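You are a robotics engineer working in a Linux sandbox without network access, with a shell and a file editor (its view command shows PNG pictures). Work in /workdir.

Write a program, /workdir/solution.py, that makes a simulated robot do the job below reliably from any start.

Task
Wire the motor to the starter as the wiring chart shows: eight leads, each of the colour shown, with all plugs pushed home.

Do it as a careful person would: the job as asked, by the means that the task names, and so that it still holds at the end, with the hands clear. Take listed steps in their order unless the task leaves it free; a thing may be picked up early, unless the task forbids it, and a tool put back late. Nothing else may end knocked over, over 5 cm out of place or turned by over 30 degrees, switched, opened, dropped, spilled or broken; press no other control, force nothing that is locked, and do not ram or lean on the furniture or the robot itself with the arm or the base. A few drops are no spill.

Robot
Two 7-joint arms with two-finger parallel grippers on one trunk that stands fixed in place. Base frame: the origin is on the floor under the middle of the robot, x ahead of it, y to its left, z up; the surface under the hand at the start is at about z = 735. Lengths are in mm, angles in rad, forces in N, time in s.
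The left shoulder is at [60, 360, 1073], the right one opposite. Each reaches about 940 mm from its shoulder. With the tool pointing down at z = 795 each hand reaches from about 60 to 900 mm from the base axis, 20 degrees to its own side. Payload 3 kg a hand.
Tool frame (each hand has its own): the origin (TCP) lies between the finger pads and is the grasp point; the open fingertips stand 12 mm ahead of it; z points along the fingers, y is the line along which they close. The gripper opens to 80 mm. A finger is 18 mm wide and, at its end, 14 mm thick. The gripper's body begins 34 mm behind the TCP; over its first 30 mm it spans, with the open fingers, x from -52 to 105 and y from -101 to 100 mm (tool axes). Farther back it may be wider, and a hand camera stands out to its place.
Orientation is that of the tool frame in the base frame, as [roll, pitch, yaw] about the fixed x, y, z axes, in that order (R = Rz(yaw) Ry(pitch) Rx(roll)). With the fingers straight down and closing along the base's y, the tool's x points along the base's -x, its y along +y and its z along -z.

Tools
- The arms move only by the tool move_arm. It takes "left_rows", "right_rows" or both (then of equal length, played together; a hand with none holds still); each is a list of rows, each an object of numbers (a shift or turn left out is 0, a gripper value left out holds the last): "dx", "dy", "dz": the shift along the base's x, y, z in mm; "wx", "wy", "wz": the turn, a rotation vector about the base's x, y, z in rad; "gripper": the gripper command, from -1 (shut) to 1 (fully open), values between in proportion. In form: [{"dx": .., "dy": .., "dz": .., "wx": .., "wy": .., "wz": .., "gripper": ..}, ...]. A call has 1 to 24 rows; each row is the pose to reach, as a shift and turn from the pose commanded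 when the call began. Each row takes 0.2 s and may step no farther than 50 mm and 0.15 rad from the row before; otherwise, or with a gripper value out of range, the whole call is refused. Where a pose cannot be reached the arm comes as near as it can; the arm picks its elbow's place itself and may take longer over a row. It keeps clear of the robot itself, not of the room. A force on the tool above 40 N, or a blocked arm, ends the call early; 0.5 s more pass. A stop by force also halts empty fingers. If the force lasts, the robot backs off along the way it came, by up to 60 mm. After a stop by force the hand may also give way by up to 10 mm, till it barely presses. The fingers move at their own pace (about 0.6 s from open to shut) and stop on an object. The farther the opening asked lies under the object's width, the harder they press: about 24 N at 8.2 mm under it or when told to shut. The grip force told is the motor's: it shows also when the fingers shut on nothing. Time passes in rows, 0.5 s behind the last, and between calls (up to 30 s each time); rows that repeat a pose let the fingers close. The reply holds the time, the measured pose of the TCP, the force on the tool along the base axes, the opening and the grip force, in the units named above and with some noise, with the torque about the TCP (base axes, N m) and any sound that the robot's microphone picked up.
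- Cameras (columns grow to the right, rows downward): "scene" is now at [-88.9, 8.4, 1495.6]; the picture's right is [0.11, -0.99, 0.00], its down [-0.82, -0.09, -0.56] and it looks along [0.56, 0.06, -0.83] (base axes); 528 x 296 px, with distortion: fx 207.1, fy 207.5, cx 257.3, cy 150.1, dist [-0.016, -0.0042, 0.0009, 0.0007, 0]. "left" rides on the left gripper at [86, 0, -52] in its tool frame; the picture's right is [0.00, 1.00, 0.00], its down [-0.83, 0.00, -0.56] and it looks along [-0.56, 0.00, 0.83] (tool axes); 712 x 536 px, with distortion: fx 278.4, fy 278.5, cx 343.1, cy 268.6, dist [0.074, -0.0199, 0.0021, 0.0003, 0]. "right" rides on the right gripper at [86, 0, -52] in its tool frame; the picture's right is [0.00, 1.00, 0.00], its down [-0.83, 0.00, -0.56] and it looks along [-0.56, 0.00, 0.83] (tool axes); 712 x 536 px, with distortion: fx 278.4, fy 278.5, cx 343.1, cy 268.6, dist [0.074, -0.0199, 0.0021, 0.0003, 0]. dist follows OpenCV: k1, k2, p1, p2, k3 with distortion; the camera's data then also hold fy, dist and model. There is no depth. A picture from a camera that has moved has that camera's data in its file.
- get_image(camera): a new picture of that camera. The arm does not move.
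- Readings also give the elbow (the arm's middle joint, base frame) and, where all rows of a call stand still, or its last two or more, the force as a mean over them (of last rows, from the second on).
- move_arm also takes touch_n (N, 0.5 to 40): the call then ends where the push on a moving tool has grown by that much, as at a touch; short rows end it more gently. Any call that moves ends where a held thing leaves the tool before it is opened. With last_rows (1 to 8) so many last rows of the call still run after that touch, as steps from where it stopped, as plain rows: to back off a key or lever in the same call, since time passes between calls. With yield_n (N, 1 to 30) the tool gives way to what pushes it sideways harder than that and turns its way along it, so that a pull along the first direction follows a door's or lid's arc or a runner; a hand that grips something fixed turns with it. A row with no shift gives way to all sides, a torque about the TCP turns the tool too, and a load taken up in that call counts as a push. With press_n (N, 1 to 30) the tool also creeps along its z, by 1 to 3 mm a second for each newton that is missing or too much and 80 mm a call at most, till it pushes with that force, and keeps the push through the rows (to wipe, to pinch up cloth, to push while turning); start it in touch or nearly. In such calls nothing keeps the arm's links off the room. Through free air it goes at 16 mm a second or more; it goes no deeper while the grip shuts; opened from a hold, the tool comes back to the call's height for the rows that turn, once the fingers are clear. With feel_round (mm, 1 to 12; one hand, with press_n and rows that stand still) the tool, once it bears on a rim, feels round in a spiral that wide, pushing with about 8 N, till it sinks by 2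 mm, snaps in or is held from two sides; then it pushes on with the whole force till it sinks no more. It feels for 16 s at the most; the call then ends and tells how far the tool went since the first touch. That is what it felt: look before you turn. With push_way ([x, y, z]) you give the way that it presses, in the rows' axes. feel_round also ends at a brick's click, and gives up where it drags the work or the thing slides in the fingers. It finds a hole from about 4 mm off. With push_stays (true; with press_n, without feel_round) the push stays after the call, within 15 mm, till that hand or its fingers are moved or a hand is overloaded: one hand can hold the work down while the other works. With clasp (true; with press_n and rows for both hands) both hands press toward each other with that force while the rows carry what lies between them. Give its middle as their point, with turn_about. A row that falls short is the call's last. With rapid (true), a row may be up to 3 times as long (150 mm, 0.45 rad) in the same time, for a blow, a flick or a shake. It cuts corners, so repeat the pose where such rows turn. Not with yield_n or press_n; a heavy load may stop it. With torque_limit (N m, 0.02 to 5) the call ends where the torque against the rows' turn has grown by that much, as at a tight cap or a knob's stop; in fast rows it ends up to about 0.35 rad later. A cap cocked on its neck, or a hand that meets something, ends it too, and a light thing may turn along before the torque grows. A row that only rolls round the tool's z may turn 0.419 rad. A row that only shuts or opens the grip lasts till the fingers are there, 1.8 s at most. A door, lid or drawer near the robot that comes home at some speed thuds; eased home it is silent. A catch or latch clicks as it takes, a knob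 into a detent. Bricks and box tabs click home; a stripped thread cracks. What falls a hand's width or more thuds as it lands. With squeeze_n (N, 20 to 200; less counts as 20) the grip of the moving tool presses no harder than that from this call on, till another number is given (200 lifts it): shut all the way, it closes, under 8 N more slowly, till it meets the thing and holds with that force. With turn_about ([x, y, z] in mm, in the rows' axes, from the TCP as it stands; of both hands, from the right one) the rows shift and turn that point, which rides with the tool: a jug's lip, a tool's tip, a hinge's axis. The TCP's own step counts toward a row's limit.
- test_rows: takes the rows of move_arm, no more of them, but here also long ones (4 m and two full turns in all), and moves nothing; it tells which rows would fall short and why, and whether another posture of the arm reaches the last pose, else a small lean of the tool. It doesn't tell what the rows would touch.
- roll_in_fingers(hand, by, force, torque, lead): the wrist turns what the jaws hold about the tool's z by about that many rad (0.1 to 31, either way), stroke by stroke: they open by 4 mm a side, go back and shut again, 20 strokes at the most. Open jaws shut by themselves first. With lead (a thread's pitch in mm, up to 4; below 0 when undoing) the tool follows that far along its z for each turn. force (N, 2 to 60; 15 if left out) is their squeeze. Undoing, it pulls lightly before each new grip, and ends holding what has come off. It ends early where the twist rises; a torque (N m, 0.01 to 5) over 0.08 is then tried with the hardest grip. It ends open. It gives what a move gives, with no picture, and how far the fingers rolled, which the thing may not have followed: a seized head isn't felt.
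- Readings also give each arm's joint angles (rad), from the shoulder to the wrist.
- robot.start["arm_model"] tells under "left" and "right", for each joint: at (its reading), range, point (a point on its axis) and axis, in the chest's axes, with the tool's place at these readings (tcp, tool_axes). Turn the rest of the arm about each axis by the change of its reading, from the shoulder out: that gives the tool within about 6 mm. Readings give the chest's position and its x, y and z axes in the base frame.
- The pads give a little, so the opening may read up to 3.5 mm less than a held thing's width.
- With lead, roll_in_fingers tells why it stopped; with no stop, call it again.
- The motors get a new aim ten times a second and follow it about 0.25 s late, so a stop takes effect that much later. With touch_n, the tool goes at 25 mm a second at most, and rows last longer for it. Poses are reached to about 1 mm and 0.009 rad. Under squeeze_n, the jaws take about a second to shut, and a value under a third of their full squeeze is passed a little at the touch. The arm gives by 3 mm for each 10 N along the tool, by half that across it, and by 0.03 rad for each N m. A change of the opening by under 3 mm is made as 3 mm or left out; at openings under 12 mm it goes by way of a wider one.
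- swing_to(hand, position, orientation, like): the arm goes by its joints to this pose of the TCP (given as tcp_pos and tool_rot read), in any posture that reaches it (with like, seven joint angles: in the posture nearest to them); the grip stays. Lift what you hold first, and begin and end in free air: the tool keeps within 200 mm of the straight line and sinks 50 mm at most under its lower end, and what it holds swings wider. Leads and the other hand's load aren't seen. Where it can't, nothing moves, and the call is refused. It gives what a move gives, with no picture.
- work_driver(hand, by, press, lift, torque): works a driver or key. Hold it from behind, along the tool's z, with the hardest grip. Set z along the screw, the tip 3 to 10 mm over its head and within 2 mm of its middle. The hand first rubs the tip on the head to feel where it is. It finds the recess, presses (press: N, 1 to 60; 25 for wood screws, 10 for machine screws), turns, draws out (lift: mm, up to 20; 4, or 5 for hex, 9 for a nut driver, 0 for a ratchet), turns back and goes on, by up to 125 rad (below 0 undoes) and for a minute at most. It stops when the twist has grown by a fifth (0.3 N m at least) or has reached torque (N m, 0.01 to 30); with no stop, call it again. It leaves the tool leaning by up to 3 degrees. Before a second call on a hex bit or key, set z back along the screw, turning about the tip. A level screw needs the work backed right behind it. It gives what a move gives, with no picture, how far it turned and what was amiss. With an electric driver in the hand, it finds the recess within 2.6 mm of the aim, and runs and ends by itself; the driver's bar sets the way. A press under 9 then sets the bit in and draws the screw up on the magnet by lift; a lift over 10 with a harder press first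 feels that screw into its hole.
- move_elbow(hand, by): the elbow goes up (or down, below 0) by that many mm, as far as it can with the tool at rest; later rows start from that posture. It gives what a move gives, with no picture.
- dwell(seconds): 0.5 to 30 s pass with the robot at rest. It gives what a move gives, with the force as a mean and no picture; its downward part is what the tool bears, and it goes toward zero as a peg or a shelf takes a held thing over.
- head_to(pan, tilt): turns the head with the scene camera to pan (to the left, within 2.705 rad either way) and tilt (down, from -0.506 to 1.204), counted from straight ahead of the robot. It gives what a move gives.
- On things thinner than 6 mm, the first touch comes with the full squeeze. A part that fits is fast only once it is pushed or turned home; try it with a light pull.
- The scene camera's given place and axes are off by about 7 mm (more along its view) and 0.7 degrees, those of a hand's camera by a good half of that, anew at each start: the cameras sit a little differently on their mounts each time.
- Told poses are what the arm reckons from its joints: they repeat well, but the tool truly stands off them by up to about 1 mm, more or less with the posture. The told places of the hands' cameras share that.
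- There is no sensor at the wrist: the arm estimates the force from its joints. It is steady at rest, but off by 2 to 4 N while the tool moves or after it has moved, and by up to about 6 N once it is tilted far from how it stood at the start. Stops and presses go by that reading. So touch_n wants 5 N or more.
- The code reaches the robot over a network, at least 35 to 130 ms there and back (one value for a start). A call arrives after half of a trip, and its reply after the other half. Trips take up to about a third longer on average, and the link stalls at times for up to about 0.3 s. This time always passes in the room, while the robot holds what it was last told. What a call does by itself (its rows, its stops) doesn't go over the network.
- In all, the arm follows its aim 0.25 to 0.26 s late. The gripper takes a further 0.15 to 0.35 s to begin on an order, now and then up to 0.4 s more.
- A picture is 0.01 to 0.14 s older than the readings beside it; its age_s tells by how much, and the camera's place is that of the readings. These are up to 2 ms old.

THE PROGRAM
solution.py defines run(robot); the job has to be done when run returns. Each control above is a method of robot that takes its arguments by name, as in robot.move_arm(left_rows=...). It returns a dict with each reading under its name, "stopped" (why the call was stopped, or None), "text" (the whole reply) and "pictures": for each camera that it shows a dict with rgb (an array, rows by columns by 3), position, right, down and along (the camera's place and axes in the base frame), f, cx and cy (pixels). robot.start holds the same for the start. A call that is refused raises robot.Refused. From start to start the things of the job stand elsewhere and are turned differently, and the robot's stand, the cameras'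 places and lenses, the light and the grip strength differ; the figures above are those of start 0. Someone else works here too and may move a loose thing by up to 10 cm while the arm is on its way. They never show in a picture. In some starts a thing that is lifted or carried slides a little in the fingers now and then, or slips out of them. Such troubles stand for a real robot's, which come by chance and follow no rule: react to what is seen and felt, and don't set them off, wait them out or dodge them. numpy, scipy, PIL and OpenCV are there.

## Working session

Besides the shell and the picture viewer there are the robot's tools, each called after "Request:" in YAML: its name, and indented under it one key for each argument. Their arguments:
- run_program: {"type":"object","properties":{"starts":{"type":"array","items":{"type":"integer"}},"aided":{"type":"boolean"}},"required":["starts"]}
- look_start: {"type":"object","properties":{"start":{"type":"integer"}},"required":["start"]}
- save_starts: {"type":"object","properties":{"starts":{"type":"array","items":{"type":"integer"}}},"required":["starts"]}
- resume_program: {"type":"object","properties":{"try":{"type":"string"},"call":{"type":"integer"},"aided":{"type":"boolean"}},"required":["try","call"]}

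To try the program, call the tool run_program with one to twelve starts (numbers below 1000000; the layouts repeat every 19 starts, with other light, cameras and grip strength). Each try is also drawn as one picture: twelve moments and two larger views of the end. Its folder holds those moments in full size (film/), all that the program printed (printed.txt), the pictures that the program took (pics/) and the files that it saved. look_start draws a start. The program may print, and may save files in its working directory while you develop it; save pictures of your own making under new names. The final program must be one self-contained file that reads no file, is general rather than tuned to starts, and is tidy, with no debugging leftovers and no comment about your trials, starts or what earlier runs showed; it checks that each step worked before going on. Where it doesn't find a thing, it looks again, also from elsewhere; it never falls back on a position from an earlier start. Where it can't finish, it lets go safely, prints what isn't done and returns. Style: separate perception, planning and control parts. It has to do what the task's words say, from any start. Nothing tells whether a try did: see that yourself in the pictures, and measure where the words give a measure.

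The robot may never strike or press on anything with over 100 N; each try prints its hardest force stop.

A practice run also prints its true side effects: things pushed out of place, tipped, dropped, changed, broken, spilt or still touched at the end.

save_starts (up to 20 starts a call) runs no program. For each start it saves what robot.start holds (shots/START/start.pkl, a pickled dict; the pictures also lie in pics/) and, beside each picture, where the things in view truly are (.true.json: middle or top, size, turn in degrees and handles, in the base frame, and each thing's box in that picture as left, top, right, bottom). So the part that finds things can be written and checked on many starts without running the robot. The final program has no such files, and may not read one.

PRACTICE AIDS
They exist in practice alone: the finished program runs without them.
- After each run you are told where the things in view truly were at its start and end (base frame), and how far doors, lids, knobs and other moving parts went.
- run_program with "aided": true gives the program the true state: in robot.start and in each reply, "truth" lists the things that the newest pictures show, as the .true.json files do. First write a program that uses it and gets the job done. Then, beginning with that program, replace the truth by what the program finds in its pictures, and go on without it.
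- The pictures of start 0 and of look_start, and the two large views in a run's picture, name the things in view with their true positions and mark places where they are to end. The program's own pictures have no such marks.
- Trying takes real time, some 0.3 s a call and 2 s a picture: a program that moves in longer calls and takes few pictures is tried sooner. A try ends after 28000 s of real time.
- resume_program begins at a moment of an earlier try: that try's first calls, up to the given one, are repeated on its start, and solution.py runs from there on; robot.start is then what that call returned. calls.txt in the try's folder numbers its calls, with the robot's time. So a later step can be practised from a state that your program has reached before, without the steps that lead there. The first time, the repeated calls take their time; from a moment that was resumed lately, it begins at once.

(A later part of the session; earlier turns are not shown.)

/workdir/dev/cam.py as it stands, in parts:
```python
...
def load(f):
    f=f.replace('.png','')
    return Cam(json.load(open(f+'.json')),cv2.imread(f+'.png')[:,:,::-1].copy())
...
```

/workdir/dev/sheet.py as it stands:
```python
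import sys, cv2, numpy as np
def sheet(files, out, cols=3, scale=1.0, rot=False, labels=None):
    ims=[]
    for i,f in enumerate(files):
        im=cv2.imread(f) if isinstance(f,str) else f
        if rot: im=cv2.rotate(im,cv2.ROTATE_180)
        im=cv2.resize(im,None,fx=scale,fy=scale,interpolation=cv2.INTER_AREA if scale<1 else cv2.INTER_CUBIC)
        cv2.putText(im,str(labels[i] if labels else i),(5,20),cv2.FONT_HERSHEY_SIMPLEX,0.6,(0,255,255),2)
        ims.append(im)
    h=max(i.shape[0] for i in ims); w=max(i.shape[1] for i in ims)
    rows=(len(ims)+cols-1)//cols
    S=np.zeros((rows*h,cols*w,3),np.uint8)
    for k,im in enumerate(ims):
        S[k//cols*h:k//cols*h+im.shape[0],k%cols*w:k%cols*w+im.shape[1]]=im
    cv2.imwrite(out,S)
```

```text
truly, at the end (base frame, mm): red patch lead middle [428.0, 308.0, 738.0]; red plug middle [548.0, 311.0, 741.0], turned 74.0 degrees; red plug middle [528.0, 242.0, 741.0], turned 74.0 degrees; yellow patch lead middle [452.0, -490.0, 738.0]; yellow plug middle [523.0, -386.0, 741.0], turned 138.0 degrees; yellow plug middle [548.0, -439.0, 741.0], turned 136.0 degrees; blue patch lead middle [459.0, 172.0, 738.0]; blue plug middle [574.0, 205.0, 741.0], turned 88.0 degrees; blue plug middle [572.0, 133.0, 741.0], turned 88.0 degrees; yellow patch lead middle [444.0, 45.0, 738.0]; yellow plug middle [553.0, 93.0, 741.0], turned 96.0 degrees; yellow plug middle [561.0, 21.0, 741.0], turned 96.0 degrees; blue patch lead middle [391.0, -164.0, 737.0]; blue plug middle [505.0, -129.0, 741.0], turned 90.0 degrees; blue plug middle [505.0, -200.0, 741.0], turned 90.0 degrees; red patch lead middle [372.0, -299.0, 737.0]
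41.2, 748.4] [-3.138, -0.005, -2.475] F [-1.0, 0.4, -0.7] gap 10.6 42.9 None []
PIC 17 shut right
carry 65.8 right [544.4, -440.8, 848.8] [-3.14, -0.005, -2.475] F [-1.6, -0.5, -1.1] gap 10.6 42.9 None []
carry 67.5 right [545.3, -441.7, 998.7] [-3.14, -0.005, -2.475] F [-0.1, 0.1, -0.1] gap 10.6 42.9 None []
PIC 18 carry1 right
carry 68.8 right [545.1, -501.9, 998.7] [-3.14, -0.005, -2.475] F [0.7, 0.2, -1.0] gap 10.6 42.4 None []
carry 70.0 right [545.2, -441.0, 998.4] [-3.138, -0.005, -2.475] F [-1.2, -2.3, -1.1] gap 10.6 43.0 None []
carry 71.7 right [545.4, -441.3, 849.2] [-3.138, -0.004, -2.475] F [-1.1, -1.0, 0.0] gap 10.6 42.9 None []
carry 73.1 right [544.7, -441.3, 768.3] [-3.138, -0.004, -2.475] F [0.3, -0.1, 0.7] gap 10.6 43.3 None []
PIC 19 carry5 right
 74.1 right [545.2, -441.2, 750.0] [-3.138, -0.005, -2.475] F [0.3, -2.2, -1.7] gap 10.6 42.5 None []
 75.5 right [545.2, -441.2, 750.0] [-3.138, -0.005, -2.475] F [0.5, -2.1, -1.4] gap 25.6 0.1 None []
 77.5 right [504.7, -412.0, 900.2] [3.142, -0.002, 3.138] F [0.0, 0.7, -2.0] gap 25.6 0.0 None []
PIC 20 look right
 80.0 right [545.3, -441.5, 801.0] [3.136, 0.005, -2.409] F [-2.3, 0.1, -0.2] gap 25.6 0.1 None []
PIC 21 look right
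hover [([521.0, -383.0, 741.0], 137.0), ([548.0, -439.0, 741.0], 132.0)]
 81.7 right [544.5, -441.5, 748.6] [-3.138, 0.0, -2.41] F [-1.2, 0.0, -1.1] gap 25.6 0.0 None []
shut 83.0 right [544.5, -441.5, 748.7] [-3.138, 0.002, -2.409] F [-1.2, 0.1, -1.1] gap 10.6 42.9 None []
PIC 22 shut right
carry 84.5 right [544.0, -441.4, 848.2] [-3.14, 0.0, -2.41] F [0.6, 0.3, -1.0] gap 10.6 43.2 None []
carry 86.2 right [544.1, -441.9, 998.8] [-3.14, 0.0, -2.41] F [-0.2, -1.1, -1.2] gap 10.6 43.0 None []
PIC 23 carry1 right
carry 87.5 right [544.1, -502.0, 998.1] [-3.136, -0.004, -2.407] F [-0.9, -0.1, -0.5] gap 10.6 42.9 None []
carry 88.7 right [544.3, -441.6, 999.1] [-3.134, -0.004, -2.407] F [-0.9, -0.6, -0.7] gap 10.6 43.1 None []
carry 90.5 right [544.6, -441.4, 848.9] [-3.133, -0.002, -2.407] F [-0.5, -1.6, 1.5] gap 10.6 42.9 None []
carry 91.8 right [544.7, -441.3, 768.5] [-3.134, -0.002, -2.407] F [-0.9, -0.3, 0.5] gap 10.6 43.3 None []
PIC 24 carry5 right
 92.9 right [545.4, -442.0, 750.4] [-3.134, -0.004, -2.407] F [-0.6, -0.4, -0.6] gap 10.6 43.6 None []
 94.3 right [544.5, -442.2, 749.9] [-3.134, -0.004, -2.407] F [-0.1, -0.6, -0.3] gap 25.4 0.1 None []
 96.4 right [505.1, -412.2, 900.2] [3.136, 0.002, -3.14] F [0.7, -0.7, 0.5] gap 25.4 0.0 None []
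PIC 25 look right

start 7: the program ran to its end; ended at 99 s after 88 calls; force stops 0; side effects: none; picture: runs/009_start7/film.png
truly, at the start (base frame, mm): red patch lead middle [455.0, 181.0, 738.0]; red plug middle [564.0, 234.0, 741.0], turned 99.0 degrees; red plug middle [572.0, 162.0, 741.0], turned 98.0 degrees; yellow patch lead middle [388.0, -454.0, 737.0]; yellow plug middle [499.0, -409.0, 741.0], turned 94.0 degrees; yellow plug middle [504.0, -481.0, 741.0], turned 94.0 degrees; blue patch lead middle [453.0, 165.0, 738.0]; blue plug middle [579.0, 199.0, 741.0], turned 89.0 degrees; blue plug middle [554.0, 127.0, 741.0], turned 97.0 degrees; yellow patch lead middle [365.0, 130.0, 739.0]; yellow plug middle [483.0, 162.0, 741.0], turned 95.0 degrees; yellow plug middle [474.0, 84.0, 741.0], turned 84.0 degrees; blue patch lead middle [366.0, -211.0, 736.0]; blue plug middle [469.0, -151.0, 741.0], turned 103.0 degrees; blue plug middle [485.0, -220.0, 741.0], turned 103.0 degrees; red patch lead middle [463.0, -295.0, 738.0]
truly, at the end (base frame, mm): red patch lead middle [455.0, 181.0, 738.0]; red plug middle [564.0, 234.0, 741.0], turned 99.0 degrees; red plug middle [572.0, 162.0, 741.0], turned 98.0 degrees; yellow patch lead middle [399.0, -469.0, 738.0]; yellow plug middle [515.0, -411.0, 741.0], turned 109.0 degrees; yellow plug middle [506.0, -486.0, 741.0], turned 105.0 degrees; blue patch lead middle [453.0, 165.0, 738.0]; blue plug middle [579.0, 199.0, 741.0], turned 89.0 degrees; blue plug middle [554.0, 127.0, 741.0], turned 97.0 degrees; yellow patch lead middle [365.0, 130.0, 739.0]; yellow plug middle [483.0, 162.0, 741.0], turned 95.0 degrees; yellow plug middle [474.0, 84.0, 741.0], turned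 84.0 degrees; blue patch lead middle [366.0, -211.0, 736.0]; blue plug middle [469.0, -151.0, 741.0], turned 103.0 degrees; blue plug middle [485.0, -220.0, 741.0], turned 103.0 degrees; red patch lead middle [463.0, -295.0, 738.0]
84.3, 748.4] [-3.138, -0.002, -2.974] F [2.0, -0.6, 0.9] gap 10.9 26.0 None []
PIC 17 shut right
carry 67.9 right [501.4, -484.6, 848.7] [-3.138, -0.004, -2.972] F [1.7, -1.0, 0.1] gap 10.9 25.8 None []
carry 69.8 right [501.5, -484.6, 999.1] [-3.138, -0.002, -2.974] F [2.0, -0.2, -0.1] gap 10.9 25.7 None []
PIC 18 carry1 right
carry 71.2 right [501.3, -544.9, 998.9] [-3.138, -0.002, -2.974] F [2.2, 0.5, 0.3] gap 10.9 26.0 None []
carry 72.4 right [502.0, -484.3, 999.1] [-3.136, -0.002, -2.974] F [-0.6, -0.6, 0.2] gap 10.9 26.3 None []
carry 74.2 right [501.9, -484.8, 849.2] [-3.136, -0.002, -2.974] F [-0.2, -0.8, 0.6] gap 10.9 25.3 None []
carry 75.6 right [501.9, -484.5, 768.7] [-3.136, -0.002, -2.974] F [0.3, 0.4, 1.4] gap 10.9 26.3 None []
PIC 19 carry5 right
 76.7 right [501.5, -484.7, 750.4] [-3.138, -0.002, -2.974] F [-0.5, 0.9, 1.4] gap 10.9 26.0 None []
 78.3 right [501.6, -484.7, 750.2] [-3.138, -0.002, -2.974] F [-0.9, 0.8, 1.5] gap 25.7 0.1 None []
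 79.7 right [462.6, -454.4, 899.8] [-3.138, 0.003, -3.137] F [0.3, 0.4, 0.2] gap 25.7 0.1 None []
PIC 20 look right
 81.5 right [501.9, -486.2, 800.9] [3.136, 0.0, -2.937] F [0.2, 0.0, 0.8] gap 25.7 0.1 None []
PIC 21 look right
hover [([515.0, -409.0, 741.0], 108.0), ([506.0, -485.0, 741.0], 102.0)]
 83.4 right [502.6, -485.6, 748.6] [-3.138, -0.005, -2.929] F [0.6, -1.1, 0.5] gap 25.7 0.1 None []
shut 85.2 right [502.6, -485.6, 748.6] [-3.138, -0.005, -2.929] F [0.7, -1.1, 0.6] gap 10.9 26.0 None []
PIC 22 shut right
carry 86.8 right [501.7, -485.5, 848.8] [-3.138, -0.005, -2.927] F [0.6, -0.8, -1.1] gap 10.9 25.8 None []
carry 88.6 right [502.8, -486.1, 999.3] [-3.138, -0.005, -2.929] F [0.5, -1.4, 1.2] gap 10.9 25.7 None []
PIC 23 carry1 right
carry 90.0 right [502.8, -546.3, 999.4] [-3.138, -0.005, -2.929] F [-0.9, 0.9, -1.1] gap 10.7 25.8 None []
carry 91.2 right [502.0, -486.1, 999.0] [-3.138, -0.005, -2.927] F [-0.1, -1.3, -0.9] gap 10.7 25.9 None []
carry 93.0 right [502.1, -486.1, 848.6] [-3.136, -0.004, -2.929] F [0.2, -0.9, 1.3] gap 10.7 26.1 None []
carry 94.4 right [502.6, -486.3, 768.2] [-3.138, -0.005, -2.929] F [-0.4, -1.3, 0.7] gap 10.7 26.2 None []
PIC 24 carry5 right
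 95.6 right [501.7, -485.5, 750.8] [-3.138, -0.004, -2.927] F [1.2, -0.4, 1.8] gap 10.7 26.4 None []
 97.2 right [501.6, -485.5, 750.7] [-3.138, -0.005, -2.929] F [1.3, -0.4, 1.8] gap 25.7 0.1 None []
 98.6 right [462.6, -455.5, 899.6] [-3.138, 0.005, -3.138] F [1.4, -1.2, -0.5] gap 25.7 0.2 None []
PIC 25 look right

start 8: the program ran to its end; ended at 100 s after 88 calls; force stops 0; side effects: none; picture: runs/009_start8/film.png
truly, at the start (base frame, mm): red patch lead middle [487.0, 349.0, 738.0]; red plug middle [601.0, 384.0, 741.0], turned 89.0 degrees; red plug middle [601.0, 312.0, 741.0], turned 89.0 degrees; yellow patch lead middle [457.0, -234.0, 737.0]; yellow plug middle [575.0, -214.0, 741.0], turned 82.0 degrees; yellow plug middle [565.0, -285.0, 741.0], turned 82.0 degrees; blue patch lead middle [514.0, 310.0, 738.0]; blue plug middle [627.0, 347.0, 741.0], turned 90.0 degrees; blue plug middle [627.0, 275.0, 741.0], turned 90.0 degrees; yellow patch lead middle [473.0, 202.0, 738.0]; yellow plug middle [586.0, 242.0, 741.0], turned 92.0 degrees; yellow plug middle [588.0, 170.0, 741.0], turned 92.0 degrees; blue patch lead middle [420.0, 57.0, 738.0]; blue plug middle [540.0, 67.0, 741.0], turned 78.0 degrees; blue plug middle [523.0, -3.0, 741.0], turned 77.0 degrees; red patch lead middle [447.0, -74.0, 737.0]
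truly, at the end (base frame, mm): red patch lead middle [487.0, 349.0, 738.0]; red plug middle [601.0, 384.0, 741.0], turned 89.0 degrees; red plug middle [601.0, 312.0, 741.0], turned 89.0 degrees; yellow patch lead middle [464.0, -253.0, 738.0]; yellow plug middle [588.0, -221.0, 741.0], turned 96.0 degrees; yellow plug middle [565.0, -287.0, 741.0], turned 93.0 degrees; blue patch lead middle [514.0, 310.0, 738.0]; blue plug middle [627.0, 347.0, 741.0], turned 90.0 degrees; blue plug middle [627.0, 275.0, 741.0], turned 90.0 degrees; yellow patch lead middle [473.0, 202.0, 738.0]; yellow plug middle [586.0, 242.0, 741.0], turned 92.0 degrees; yellow plug middle [588.0, 170.0, 741.0], turned 92.0 degrees; blue patch lead middle [420.0, 57.0, 738.0]; blue plug middle [540.0, 67.0, 741.0], turned 78.0 degrees; blue plug middle [523.0, -3.0, 741.0], turned 77.0 degrees; red patch lead middle [447.0, -74.0, 737.0]
25.7 0.0 None []
shut 67.1 right [561.0, -286.0, 748.8] [3.14, -0.002, -3.138] F [-2.0, 2.2, -1.3] gap 10.7 28.6 None []
PIC 17 shut right
carry 68.8 right [560.3, -285.4, 848.6] [3.142, -0.002, -3.138] F [-2.6, 0.2, -1.9] gap 10.7 28.3 None []
carry 70.7 right [560.8, -285.8, 998.2] [3.14, -0.002, -3.138] F [-1.1, 0.6, -2.5] gap 10.7 29.2 None []
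PIC 18 carry1 right
carry 72.2 right [560.7, -345.6, 998.4] [3.14, -0.002, -3.138] F [-3.6, 0.3, -3.1] gap 10.7 28.6 None []
carry 73.4 right [560.8, -286.1, 998.5] [3.142, -0.002, -3.138] F [-2.4, 1.2, -1.8] gap 10.7 29.0 None []
carry 75.3 right [560.9, -285.4, 848.6] [3.14, -0.002, -3.138] F [-4.4, -0.5, -1.1] gap 10.7 29.1 None []
carry 76.8 right [560.7, -285.8, 768.7] [3.14, -0.002, -3.138] F [-3.2, 1.7, -1.3] gap 10.7 29.4 None []
PIC 19 carry5 right
 78.0 right [561.2, -285.6, 749.5] [3.14, -0.002, -3.138] F [-3.6, 1.3, 0.7] gap 10.7 29.1 None []
 79.6 right [561.1, -285.7, 749.5] [3.14, -0.002, -3.138] F [-3.5, 1.3, 0.7] gap 25.7 0.0 None []
 81.1 right [521.3, -256.2, 899.7] [3.142, 0.0, -3.138] F [-2.7, 1.6, -3.0] gap 25.7 0.1 None []
PIC 20 look right
 82.9 right [560.8, -286.3, 801.0] [-3.134, 0.002, -3.11] F [-3.2, -0.1, -1.0] gap 25.7 0.0 None []
PIC 21 look right
hover [([590.0, -219.0, 741.0], 95.0), ([565.0, -286.0, 741.0], 92.0)]
 84.8 right [561.1, -285.9, 748.8] [3.14, 0.002, -3.11] F [-3.2, 0.0, -1.1] gap 25.7 0.0 None []
shut 86.2 right [561.1, -285.9, 748.9] [3.14, 0.002, -3.11] F [-3.1, 0.0, -1.0] gap 10.7 29.3 None []
PIC 22 shut right
carry 87.9 right [560.4, -286.0, 848.8] [3.14, 0.0, -3.11] F [-2.7, 0.6, -1.2] gap 10.7 28.5 None []
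carry 89.7 right [561.0, -285.8, 998.9] [3.14, 0.0, -3.11] F [-1.2, 0.2, -3.5] gap 10.7 28.8 None []
PIC 23 carry1 right
carry 91.2 right [560.8, -346.4, 998.9] [3.138, 0.002, -3.112] F [-2.2, 1.2, -2.4] gap 10.7 29.2 None []
carry 92.4 right [560.6, -285.8, 999.4] [3.14, 0.002, -3.11] F [-3.0, -0.1, -1.2] gap 10.7 28.3 None []
carry 94.3 right [561.1, -285.4, 848.7] [3.14, 0.002, -3.11] F [-2.1, 0.2, -1.0] gap 10.7 29.4 None []
carry 95.7 right [560.9, -285.7, 769.3] [3.138, 0.002, -3.11] F [-3.4, 1.1, -1.6] gap 10.7 29.0 None []
PIC 24 carry5 right
 97.0 right [561.3, -286.6, 749.7] [3.14, 0.002, -3.11] F [-2.7, 0.5, 0.0] gap 10.7 28.9 None []
 98.6 right [561.4, -286.6, 749.6] [3.14, 0.002, -3.11] F [-2.6, 0.5, -0.1] gap 25.7 0.0 None []
 100.1 right [521.1, -256.3, 899.6] [3.138, -0.002, 3.141] F [-2.0, 1.6, -1.1] gap 25.7 0.1 None []
PIC 25 look right

start 9: the program ran to its end; ended at 103 s after 88 calls; force stops 0; side effects: none; picture: runs/009_start9/film.png
truly, at the start (base frame, mm): red patch lead middle [348.0, 339.0, 737.0]; red plug middle [467.0, 348.0, 741.0], turned 77.0 degrees; red plug middle [451.0, 278.0, 741.0], turned 77.0 degrees; yellow patch lead middle [308.0, -323.0, 736.0]; yellow plug middle [427.0, -330.0, 741.0], turned 69.0 degrees; yellow plug middle [401.0, -397.0, 741.0], turned 69.0 degrees; blue patch lead middle [398.0, 210.0, 738.0]; blue plug middle [513.0, 240.0, 741.0], turned 87.0 degrees; blue plug middle [509.0, 168.0, 741.0], turned 87.0 degrees; yellow patch lead middle [350.0, 73.0, 738.0]; yellow plug middle [454.0, 121.0, 741.0], turned 97.0 degrees; yellow plug middle [473.0, 52.0, 741.0], turned 92.0 degrees; blue patch lead middle [330.0, -113.0, 737.0]; blue plug middle [450.0, -114.0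, 741.0], turned 72.0 degrees; blue plug middle [428.0, -183.0, 741.0], turned 72.0 degrees; red patch lead middle [377.0, -269.0, 738.0]
truly, at the end (base frame, mm): red patch lead middle [348.0, 339.0, 737.0]; red plug middle [467.0, 348.0, 741.0], turned 77.0 degrees; red plug middle [451.0, 278.0, 741.0], turned 77.0 degrees; yellow patch lead middle [313.0, -337.0, 736.0]; yellow plug middle [442.0, -338.0, 741.0], turned 82.0 degrees; yellow plug middle [401.0, -401.0, 741.0], turned 76.0 degrees; blue patch lead middle [398.0, 210.0, 738.0]; blue plug middle [513.0, 240.0, 741.0], turned 87.0 degrees; blue plug middle [509.0, 168.0, 741.0], turned 87.0 degrees; yellow patch lead middle [350.0, 73.0, 738.0]; yellow plug middle [454.0, 121.0, 741.0], turned 97.0 degrees; yellow plug middle [473.0, 52.0, 741.0], turned 92.0 degrees; blue patch lead middle [330.0, -113.0, 737.0]; blue plug middle [450.0, -114.0, 741.0], turned 72.0 degrees; blue plug middle [428.0, -183.0, 741.0], turned 72.0 degrees; red patch lead middle [377.0, -269.0, 738.0]
[-3.141, 0.002, 2.84] F [1.7, 0.8, 0.0] gap 25.6 0.1 None []
shut 68.6 right [397.5, -395.6, 748.7] [-3.141, 0.002, 2.84] F [1.1, 1.1, 0.3] gap 10.4 32.2 None []
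PIC 17 shut right
carry 70.4 right [396.9, -395.7, 847.9] [-3.141, 0.002, 2.84] F [1.0, 1.4, -0.2] gap 10.8 31.9 None []
carry 72.2 right [397.1, -395.8, 999.1] [-3.14, 0.004, 2.84] F [1.2, 0.9, 0.8] gap 10.8 31.8 None []
PIC 18 carry1 right
carry 73.7 right [397.2, -455.6, 998.9] [-3.141, 0.004, 2.84] F [1.4, 0.9, -1.1] gap 10.8 32.2 None []
carry 74.9 right [397.9, -395.7, 999.0] [3.14, 0.003, 2.842] F [1.8, 1.7, -0.2] gap 10.8 32.3 None []
carry 76.7 right [397.8, -395.4, 848.4] [3.138, 0.002, 2.839] F [0.7, 0.4, 0.6] gap 10.8 32.1 None []
carry 78.1 right [397.8, -394.9, 768.6] [3.138, 0.0, 2.841] F [1.4, 0.7, 0.3] gap 10.8 31.8 None []
PIC 19 carry5 right
 79.4 right [396.8, -396.6, 750.6] [3.138, 0.0, 2.841] F [0.5, 0.6, 0.9] gap 10.8 31.2 None []
 81.0 right [396.8, -396.2, 750.3] [3.138, 0.0, 2.841] F [-0.3, 0.4, 0.6] gap 25.6 0.1 None []
 83.5 right [358.1, -365.4, 900.2] [-3.135, 0.005, -3.138] F [3.0, 1.3, 0.1] gap 25.6 0.1 None []
PIC 20 look right
 85.6 right [396.4, -398.5, 800.4] [3.138, -0.002, 2.857] F [0.0, 0.7, 0.3] gap 25.6 0.0 None []
PIC 21 look right
hover [([446.0, -336.0, 741.0], 80.0), ([401.0, -399.0, 741.0], 74.0)]
 87.4 right [396.9, -397.9, 748.5] [3.138, -0.002, 2.866] F [1.5, 2.0, 1.9] gap 25.6 0.0 None []
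shut 88.8 right [397.0, -397.7, 748.5] [3.138, -0.002, 2.866] F [1.7, 1.8, 1.9] gap 10.4 31.8 None []
PIC 22 shut right
carry 90.5 right [397.0, -397.8, 848.8] [3.138, 0.0, 2.866] F [1.3, -0.3, 0.8] gap 10.4 32.5 None []
carry 92.3 right [396.9, -398.7, 998.9] [3.14, 0.0, 2.866] F [1.1, 0.1, -0.5] gap 10.4 32.5 None []
PIC 23 carry1 right
carry 93.7 right [397.3, -457.6, 999.2] [3.138, 0.002, 2.866] F [1.0, 0.3, -1.1] gap 10.4 31.8 None []
carry 95.0 right [397.2, -397.7, 998.7] [3.14, 0.0, 2.866] F [0.3, 0.1, 1.7] gap 10.4 31.6 None []
carry 96.8 right [397.3, -398.3, 849.0] [3.136, 0.0, 2.866] F [2.0, 0.3, 0.2] gap 10.4 31.9 None []
carry 98.2 right [397.6, -397.5, 768.8] [3.138, -0.002, 2.868] F [0.7, 3.3, 0.8] gap 10.4 31.8 None []
PIC 24 carry5 right
 99.4 right [397.0, -398.1, 749.5] [3.138, -0.004, 2.866] F [1.1, -0.2, 1.6] gap 10.4 32.0 None []
 101.0 right [397.0, -398.1, 749.6] [3.138, -0.004, 2.866] F [0.5, -0.4, 1.2] gap 25.6 0.0 None []
 103.2 right [357.5, -368.7, 900.4] [-3.133, 0.005, 3.136] F [2.5, 1.2, 1.0] gap 25.6 0.0 None []
PIC 25 look right

start 10: the program ran to its end; ended at 99 s after 88 calls; force stops 0; side effects: none; picture: runs/009_start10/film.png
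truly, at the start (base frame, mm): red patch lead middle [356.0, 400.0, 738.0]; red plug middle [482.0, 393.0, 741.0], turned 71.0 degrees; red plug middle [433.0, 305.0, 741.0], turned 58.0 degrees; yellow patch lead middle [334.0, -214.0, 737.0]; yellow plug middle [453.0, -224.0, 741.0], turned 68.0 degrees; yellow plug middle [425.0, -290.0, 741.0], turned 68.0 degrees; blue patch lead middle [413.0, 310.0, 738.0]; blue plug middle [527.0, 347.0, 741.0], turned 91.0 degrees; blue plug middle [527.0, 275.0, 741.0], turned 90.0 degrees; yellow patch lead middle [382.0, 195.0, 738.0]; yellow plug middle [494.0, 237.0, 741.0], turned 93.0 degrees; yellow plug middle [498.0, 165.0, 741.0], turned 93.0 degrees; blue patch lead middle [346.0, -68.0, 738.0]; blue plug middle [435.0, 14.0, 741.0], turned 115.0 degrees; blue plug middle [463.0, -52.0, 741.0], turned 117.0 degrees; red patch lead middle [397.0, -115.0, 738.0]
truly, at the end (base frame, mm): red patch lead middle [356.0, 400.0, 738.0]; red plug middle [482.0, 393.0, 741.0], turned 71.0 degrees; red plug middle [433.0, 305.0, 741.0], turned 58.0 degrees; yellow patch lead middle [329.0, -243.0, 737.0]; yellow plug middle [456.0, -234.0, 741.0], turned 86.0 degrees; yellow plug middle [425.0, -290.0, 741.0], turned 84.0 degrees; blue patch lead middle [413.0, 310.0, 738.0]; blue plug middle [527.0, 347.0, 741.0], turned 91.0 degrees; blue plug middle [527.0, 275.0, 741.0], turned 90.0 degrees; yellow patch lead middle [382.0, 195.0, 738.0]; yellow plug middle [494.0, 237.0, 741.0], turned 93.0 degrees; yellow plug middle [498.0, 165.0, 741.0], turned 93.0 degrees; blue patch lead middle [346.0, -68.0, 738.0]; blue plug middle [435.0, 14.0, 741.0], turned 115.0 degrees; blue plug middle [463.0, -52.0, 741.0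], turned 117.0 degrees; red patch lead middle [397.0, -115.0, 738.0]

shut 65.8 right [421.0, -289.0, 749.1] [3.138, -0.005, 2.925] F [-0.3, -0.9, -0.7] gap 10.5 37.4 None []
PIC 17 shut right
carry 67.5 right [420.7, -289.9, 849.1] [3.138, -0.007, 2.925] F [-1.3, 0.3, -0.8] gap 10.5 37.3 None []
carry 69.3 right [420.5, -290.0, 998.7] [3.14, -0.007, 2.925] F [-1.4, -0.2, -1.5] gap 10.5 37.2 None []
PIC 18 carry1 right
carry 70.7 right [421.3, -349.2, 999.5] [3.138, -0.005, 2.927] F [-1.0, 0.8, -1.8] gap 10.5 37.6 None []
carry 72.0 right [420.8, -289.4, 999.3] [3.138, -0.005, 2.925] F [-1.0, -0.3, 0.6] gap 10.5 36.9 None []
carry 73.8 right [421.2, -289.0, 849.1] [-3.138, -0.005, 2.927] F [-1.3, -0.6, -0.9] gap 10.5 37.4 None []
carry 75.3 right [421.2, -289.7, 768.9] [-3.138, -0.005, 2.927] F [-0.6, -0.3, -1.1] gap 10.5 36.7 None []
PIC 19 carry5 right
 76.5 right [420.8, -288.4, 750.4] [-3.138, -0.005, 2.927] F [0.0, -0.2, -0.6] gap 10.5 37.0 None []
 78.1 right [420.6, -288.7, 750.2] [-3.138, -0.005, 2.927] F [-0.3, -0.9, -0.9] gap 25.5 0.0 None []
 79.7 right [381.4, -260.2, 900.0] [3.136, 0.0, -3.14] F [0.5, -0.1, -1.2] gap 25.5 0.1 None []
PIC 20 look right
 81.6 right [421.0, -288.3, 801.4] [-3.142, 0.0, 2.965] F [-1.0, 0.0, -0.6] gap 25.5 0.1 None []
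PIC 21 look right
hover [([459.0, -231.0, 741.0], 85.0), ([425.0, -290.0, 741.0], 80.0)]
 83.4 right [421.4, -289.9, 747.6] [-3.142, 0.002, 2.965] F [-0.6, -0.2, 0.6] gap 25.5 0.0 None []
shut 84.8 right [421.2, -289.4, 747.6] [-3.142, 0.002, 2.965] F [0.0, 0.8, -0.9] gap 10.5 37.4 None []
PIC 22 shut right
carry 86.5 right [420.6, -289.2, 848.1] [-3.142, 0.002, 2.963] F [-1.4, 0.4, -0.6] gap 10.5 37.0 None []
carry 88.3 right [421.5, -289.2, 998.0] [-3.142, 0.0, 2.965] F [-0.1, -0.6, -1.3] gap 10.5 36.6 None []
PIC 23 carry1 right
carry 89.8 right [421.1, -349.5, 997.7] [3.14, 0.002, 2.965] F [-0.1, 1.2, -0.6] gap 10.5 37.3 None []
carry 91.0 right [421.1, -289.9, 998.1] [-3.138, 0.002, 2.971] F [0.3, -0.9, -1.2] gap 10.5 37.6 None []
carry 92.9 right [421.5, -290.0, 848.2] [-3.14, 0.002, 2.971] F [-1.5, -0.2, 0.8] gap 10.5 37.5 None []
carry 94.3 right [421.5, -289.8, 768.8] [-3.14, 0.002, 2.971] F [-0.7, -0.9, 0.1] gap 10.5 37.3 None []
PIC 24 carry5 right
 95.5 right [421.1, -288.5, 749.8] [-3.138, 0.002, 2.971] F [-1.0, -0.1, -0.5] gap 10.5 37.0 None []
 97.2 right [421.1, -288.7, 749.2] [-3.138, 0.002, 2.972] F [-1.0, 0.8, 0.3] gap 25.8 0.1 None []
 98.9 right [380.4, -259.7, 900.4] [-3.14, 0.004, 3.135] F [-1.8, 0.7, -0.4] gap 25.8 0.2 None []
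PIC 25 look right

start 11: the program ran to its end; ended at 99 s after 88 calls; force stops 0; side effects: none; picture: runs/009_start11/film.png
truly, at the start (base frame, mm): red patch lead middle [489.0, 383.0, 738.0]; red plug middle [607.0, 360.0, 741.0], turned 61.0 degrees; red plug middle [572.0, 297.0, 741.0], turned 61.0 degrees; yellow patch lead middle [435.0, -319.0, 737.0]; yellow plug middle [553.0, -303.0, 741.0], turned 81.0 degrees; yellow plug middle [541.0, -373.0, 741.0], turned 81.0 degrees; blue patch lead middle [490.0, 246.0, 738.0]; blue plug middle [609.0, 251.0, 741.0], turned 75.0 degrees; blue plug middle [590.0, 181.0, 741.0], turned 75.0 degrees; yellow patch lead middle [484.0, 111.0, 738.0]; yellow plug middle [600.0, 141.0, 741.0], turned 87.0 degrees; yellow plug middle [596.0, 69.0, 741.0], turned 87.0 degrees; blue patch lead middle [410.0, -66.0, 737.0]; blue plug middle [528.0, -41.0, 741.0], turned 91.0 degrees; blue plug middle [518.0, -108.0, 741.0], turned 83.0 degrees; red patch lead middle [503.0, -223.0, 738.0]
truly, at the end (base frame, mm): red patch lead middle [489.0, 383.0, 738.0]; red plug middle [607.0, 360.0, 741.0], turned 61.0 degrees; red plug middle [572.0, 297.0, 741.0], turned 61.0 degrees; yellow patch lead middle [442.0, -337.0, 738.0]; yellow plug middle [569.0, -307.0, 741.0], turned 95.0 degrees; yellow plug middle [542.0, -375.0, 741.0], turned 92.0 degrees; blue patch lead middle [490.0, 246.0, 738.0]; blue plug middle [609.0, 251.0, 741.0], turned 75.0 degrees; blue plug middle [590.0, 181.0, 741.0], turned 75.0 degrees; yellow patch lead middle [484.0, 111.0, 738.0]; yellow plug middle [600.0, 141.0, 741.0], turned 87.0 degrees; yellow plug middle [596.0, 69.0, 741.0], turned 87.0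 degrees; blue patch lead middle [410.0, -66.0, 737.0]; blue plug middle [528.0, -41.0, 741.0], turned 91.0 degrees; blue plug middle [518.0, -108.0, 741.0], turned 83.0 degrees; red patch lead middle [503.0, -223.0, 738.0]
0.003, 3.11] F [0.5, -0.3, 0.4] gap 25.8 0.1 None []
shut 66.4 right [539.5, -373.4, 748.2] [3.136, -0.003, 3.11] F [0.5, -0.3, 0.4] gap 10.9 26.0 None []
PIC 17 shut right
carry 68.0 right [538.9, -373.4, 848.3] [3.138, -0.005, 3.11] F [0.2, 0.5, -0.8] gap 10.9 25.8 None []
carry 69.8 right [538.6, -373.4, 998.2] [3.138, -0.003, 3.108] F [-0.6, 1.0, -2.6] gap 10.9 26.2 None []
PIC 18 carry1 right
carry 71.2 right [539.4, -433.3, 998.3] [3.138, -0.003, 3.108] F [1.3, 1.4, 1.0] gap 10.9 25.7 None []
carry 72.4 right [539.4, -373.1, 998.9] [3.138, -0.003, 3.108] F [0.4, 0.2, 1.1] gap 10.9 26.4 None []
carry 74.2 right [538.9, -373.0, 848.1] [3.136, -0.002, 3.11] F [0.8, 0.0, 0.5] gap 10.9 26.3 None []
carry 75.6 right [539.1, -373.3, 768.9] [3.136, -0.002, 3.108] F [0.5, 1.2, 0.5] gap 10.9 26.4 None []
PIC 19 carry5 right
 76.8 right [538.9, -373.8, 749.2] [3.136, -0.003, 3.11] F [0.1, 0.5, 0.8] gap 10.9 25.8 None []
 78.2 right [538.9, -374.0, 749.5] [3.136, -0.003, 3.11] F [0.2, 0.6, 0.9] gap 25.8 0.0 None []
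 79.7 right [498.9, -344.2, 900.1] [-3.136, 0.007, 3.138] F [1.0, 0.7, -1.5] gap 25.8 0.1 None []
PIC 20 look right
 81.5 right [538.9, -373.5, 801.1] [3.138, -0.005, 3.14] F [1.1, -0.8, -0.8] gap 25.8 0.1 None []
PIC 21 look right
hover [([570.0, -306.0, 741.0], 94.0), ([543.0, -374.0, 741.0], 90.0)]
 83.3 right [539.1, -374.1, 748.5] [-3.138, 0.001, 3.14] F [-2.2, 1.0, 1.3] gap 25.8 0.1 None []
shut 84.7 right [539.1, -374.0, 748.6] [-3.138, 0.001, 3.14] F [-2.1, 0.9, 1.4] gap 10.6 25.7 None []
PIC 22 shut right
carry 86.5 right [539.1, -374.2, 848.6] [-3.138, 0.001, 3.138] F [0.2, -0.1, 0.0] gap 10.6 25.7 None []
carry 88.3 right [539.2, -374.2, 998.4] [-3.137, 0.001, 3.138] F [1.4, 1.9, 0.0] gap 10.6 26.2 None []
PIC 23 carry1 right
carry 89.7 right [539.0, -434.7, 997.8] [-3.138, 0.0, 3.141] F [0.1, 1.5, 0.4] gap 10.6 26.1 None []
carry 91.0 right [539.2, -374.1, 998.6] [3.14, 0.002, 3.141] F [0.6, 0.2, 0.9] gap 10.6 25.0 None []
carry 92.9 right [539.5, -374.1, 848.6] [3.14, 0.002, 3.141] F [0.9, 0.8, 1.5] gap 10.6 25.6 None []
carry 94.3 right [540.0, -373.8, 768.1] [3.14, 0.002, 3.141] F [1.4, 0.9, 0.6] gap 10.6 25.3 None []
PIC 24 carry5 right
 95.5 right [538.7, -374.6, 749.6] [3.14, 0.0, 3.141] F [1.1, 1.8, -0.4] gap 10.6 25.6 None []
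 97.1 right [538.8, -374.6, 749.8] [3.14, 0.0, 3.141] F [1.2, 1.6, -0.4] gap 25.8 0.1 None []
 98.5 right [498.0, -344.3, 900.3] [3.141, 0.004, 3.141] F [-0.2, 2.0, 0.6] gap 25.8 0.1 None []
PIC 25 look right

start 12: the program ran to its end; ended at 96 s after 88 calls; force stops 0; side effects: none; picture: runs/009_start12/film.png
truly, at the start (base frame, mm): red patch lead middle [561.0, 376.0, 738.0]; red plug middle [678.0, 408.0, 741.0], turned 88.0 degrees; red plug middle [671.0, 335.0, 741.0], turned 91.0 degrees; yellow patch lead middle [487.0, -355.0, 737.0]; yellow plug middle [569.0, -268.0, 741.0], turned 120.0 degrees; yellow plug middle [604.0, -330.0, 741.0], turned 120.0 degrees; blue patch lead middle [547.0, 247.0, 738.0]; blue plug middle [659.0, 287.0, 741.0], turned 92.0 degrees; blue plug middle [662.0, 214.0, 741.0], turned 92.0 degrees; yellow patch lead middle [451.0, 195.0, 735.0]; yellow plug middle [558.0, 248.0, 741.0], turned 99.0 degrees; yellow plug middle [569.0, 178.0, 741.0], turned 99.0 degrees; blue patch lead middle [476.0, -48.0, 737.0]; blue plug middle [594.0, -32.0, 741.0], turned 80.0 degrees; blue plug middle [582.0, -102.0, 741.0], turned 80.0 degrees; red patch lead middle [533.0, -190.0, 738.0]
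truly, at the end (base frame, mm): red patch lead middle [561.0, 376.0, 738.0]; red plug middle [678.0, 408.0, 741.0], turned 88.0 degrees; red plug middle [671.0, 335.0, 741.0], turned 91.0 degrees; yellow patch lead middle [502.0, -366.0, 738.0]; yellow plug middle [584.0, -270.0, 741.0], turned 131.0 degrees; yellow plug middle [605.0, -334.0, 741.0], turned 128.0 degrees; blue patch lead middle [547.0, 247.0, 738.0]; blue plug middle [659.0, 287.0, 741.0], turned 92.0 degrees; blue plug middle [662.0, 214.0, 741.0], turned 92.0 degrees; yellow patch lead middle [451.0, 195.0, 735.0]; yellow plug middle [558.0, 248.0, 741.0], turned 99.0 degrees; yellow plug middle [569.0, 178.0, 741.0], turned 99.0 degrees; blue patch lead middle [476.0, -48.0, 737.0]; blue plug middle [594.0, -32.0, 741.0], turned 80.0 degrees; blue plug middle [582.0, -102.0, 741.0], turned 80.0 degrees; red patch lead middle [533.0, -190.0, 738.0]
0.8, 2.4] gap 25.7 0.0 None []
shut 63.8 right [600.2, -335.3, 748.9] [-3.14, 0.002, -2.548] F [0.9, 0.7, 2.4] gap 10.8 30.2 None []
PIC 17 shut right
carry 65.3 right [599.9, -334.8, 848.5] [-3.142, 0.002, -2.548] F [0.6, -0.3, 0.0] gap 10.8 30.1 None []
carry 67.3 right [599.9, -335.0, 998.5] [-3.142, 0.002, -2.548] F [0.8, -0.5, 0.4] gap 10.8 30.0 None []
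PIC 18 carry1 right
carry 68.6 right [600.7, -394.7, 999.2] [-3.14, 0.004, -2.548] F [1.3, 1.2, 1.0] gap 10.8 30.3 None []
carry 69.7 right [600.3, -334.5, 999.0] [-3.14, 0.002, -2.548] F [0.8, 0.6, 0.0] gap 10.8 29.9 None []
carry 71.5 right [600.6, -335.2, 849.4] [-3.14, 0.004, -2.548] F [0.3, 0.2, 1.4] gap 10.8 29.9 None []
carry 72.9 right [600.8, -334.3, 769.5] [-3.14, 0.004, -2.548] F [0.6, -1.6, 1.7] gap 10.8 29.6 None []
PIC 19 carry5 right
 74.2 right [600.4, -335.7, 749.7] [-3.14, 0.004, -2.548] F [0.6, -1.1, 0.4] gap 10.8 30.5 None []
 75.7 right [600.5, -335.8, 749.4] [-3.14, 0.002, -2.548] F [0.5, -1.0, 0.5] gap 25.7 0.0 None []
 77.3 right [560.7, -305.3, 899.0] [3.14, 0.0, -3.141] F [0.1, -1.2, -0.2] gap 25.7 0.1 None []
PIC 20 look right
 79.6 right [601.9, -335.2, 802.0] [-3.142, 0.0, -2.533] F [1.0, -0.8, 0.9] gap 25.7 0.0 None []
PIC 21 look right
hover [([583.0, -266.0, 741.0], 131.0), ([605.0, -333.0, 741.0], 125.0)]
 81.3 right [601.0, -335.4, 748.7] [-3.142, 0.0, -2.533] F [-0.1, -0.1, -0.2] gap 25.7 0.0 None []
shut 82.7 right [601.0, -335.4, 748.7] [-3.141, 0.0, -2.534] F [-0.1, -0.1, -0.2] gap 10.8 29.9 None []
PIC 22 shut right
carry 84.3 right [600.9, -335.4, 848.7] [-3.141, 0.0, -2.534] F [0.1, -1.0, 0.8] gap 10.8 30.4 None []
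carry 86.1 right [601.2, -335.5, 999.1] [-3.141, 0.0, -2.534] F [0.5, 0.3, 0.7] gap 10.8 29.9 None []
PIC 23 carry1 right
carry 87.4 right [601.4, -395.5, 998.8] [-3.141, 0.002, -2.534] F [0.9, 1.2, 2.7] gap 10.8 29.6 None []
carry 88.5 right [601.2, -335.4, 998.3] [-3.14, 0.0, -2.527] F [1.1, -0.9, 0.2] gap 10.8 30.1 None []
carry 90.5 right [601.1, -335.0, 848.2] [3.142, 0.0, -2.527] F [1.4, 0.4, 0.9] gap 10.8 30.1 None []
carry 91.8 right [601.6, -335.1, 768.6] [-3.14, 0.0, -2.527] F [-0.1, -0.3, -0.1] gap 10.8 30.1 None []
PIC 24 carry5 right
 92.9 right [601.7, -335.5, 750.4] [-3.14, 0.0, -2.527] F [-0.6, -0.1, 0.4] gap 10.8 30.5 None []
 94.3 right [601.7, -335.6, 750.1] [-3.14, 0.0, -2.527] F [-0.7, -0.1, 0.6] gap 25.9 0.0 None []
 96.0 right [561.4, -304.9, 899.6] [-3.141, 0.001, 3.135] F [0.3, 0.8, 0.5] gap 25.9 0.0 None []
PIC 25 look right
```

```bash
cd /workdir; python3 - <<'E'
import pickle,numpy as np,cv2,sys,re
sys.path.insert(0,'dev')
from sheet import sheet
ims=[];lab=[]
for s in range(1,13):
    L=pickle.load(open(f'runs/009_start{s}/log.pkl','rb'))
    txt=open(f'runs/009_start{s}/printed.txt').read()
    odd=[l[:220] for l in txt.split('\n') if ' F [' in l and not l.endswith('None []')]
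    out=[]
    for i,l in enumerate(L):
        im=l[2]['rgb'].astype(int); 
        m=((im[...,0]-im[...,2])>0.45*im[...,0])&(im[...,1]>0.6*im[...,0])&(im[...,0]>40)
        m=m[345:440,320:368]
        if l[0]=='shut': ref=m; ri=i
        elif l[0].startswith('carry'):
            d=(m^ref).sum(); out.append(int(d))
            if d>160 and len(ims)<24:
                for j in (ri,i): ims.append(L[j][2]['rgb'][::-1,::-1,::-1][70:250,310:430].copy()); lab.append(f'{s}:{j}')
    print(s,out,odd)
if ims: sheet(ims,'tmp/s0.png',8,1.8,False,lab)
E
```

```text
1 [212, 137, 2194, 114, 86, 164, 152, 61, 70] ["carry 30.0 right [510.5, -321.7, 989.2] [3.14, 0.004, 3.072] F [-2.6, 0.4, -1.9] gap 0.0 20.3 stopped in row 6 (right hand): the held thing left the tool; the commanded pose is now the measured one ['heard: thud', 'stopp"]
2 [316, 122, 402, 99, 344, 87, 277, 113, 296, 106] []
3 [304, 186, 393, 159, 284, 245, 243, 103, 249, 134] []
4 [71, 47, 56, 36, 50, 44, 52, 32, 47, 50] []
5 [110, 83, 180, 102, 219, 156, 117, 79, 82, 88] []
6 [83, 43, 71, 42, 77, 39, 67, 28, 59, 31] []
7 [227, 86, 242, 85, 228, 51, 229, 72, 173, 121] []
8 [438, 185, 435, 183, 282, 102, 287, 123, 274, 112] []
9 [118, 72, 109, 49, 109, 70, 111, 67, 97, 46] []
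10 [53, 61, 57, 62, 75, 81, 100, 84, 132, 134] []
11 [172, 109, 159, 78, 139, 93, 159, 91, 117, 68] []
12 [53, 30, 49, 20, 41, 18, 50, 17, 42, 22] []
```

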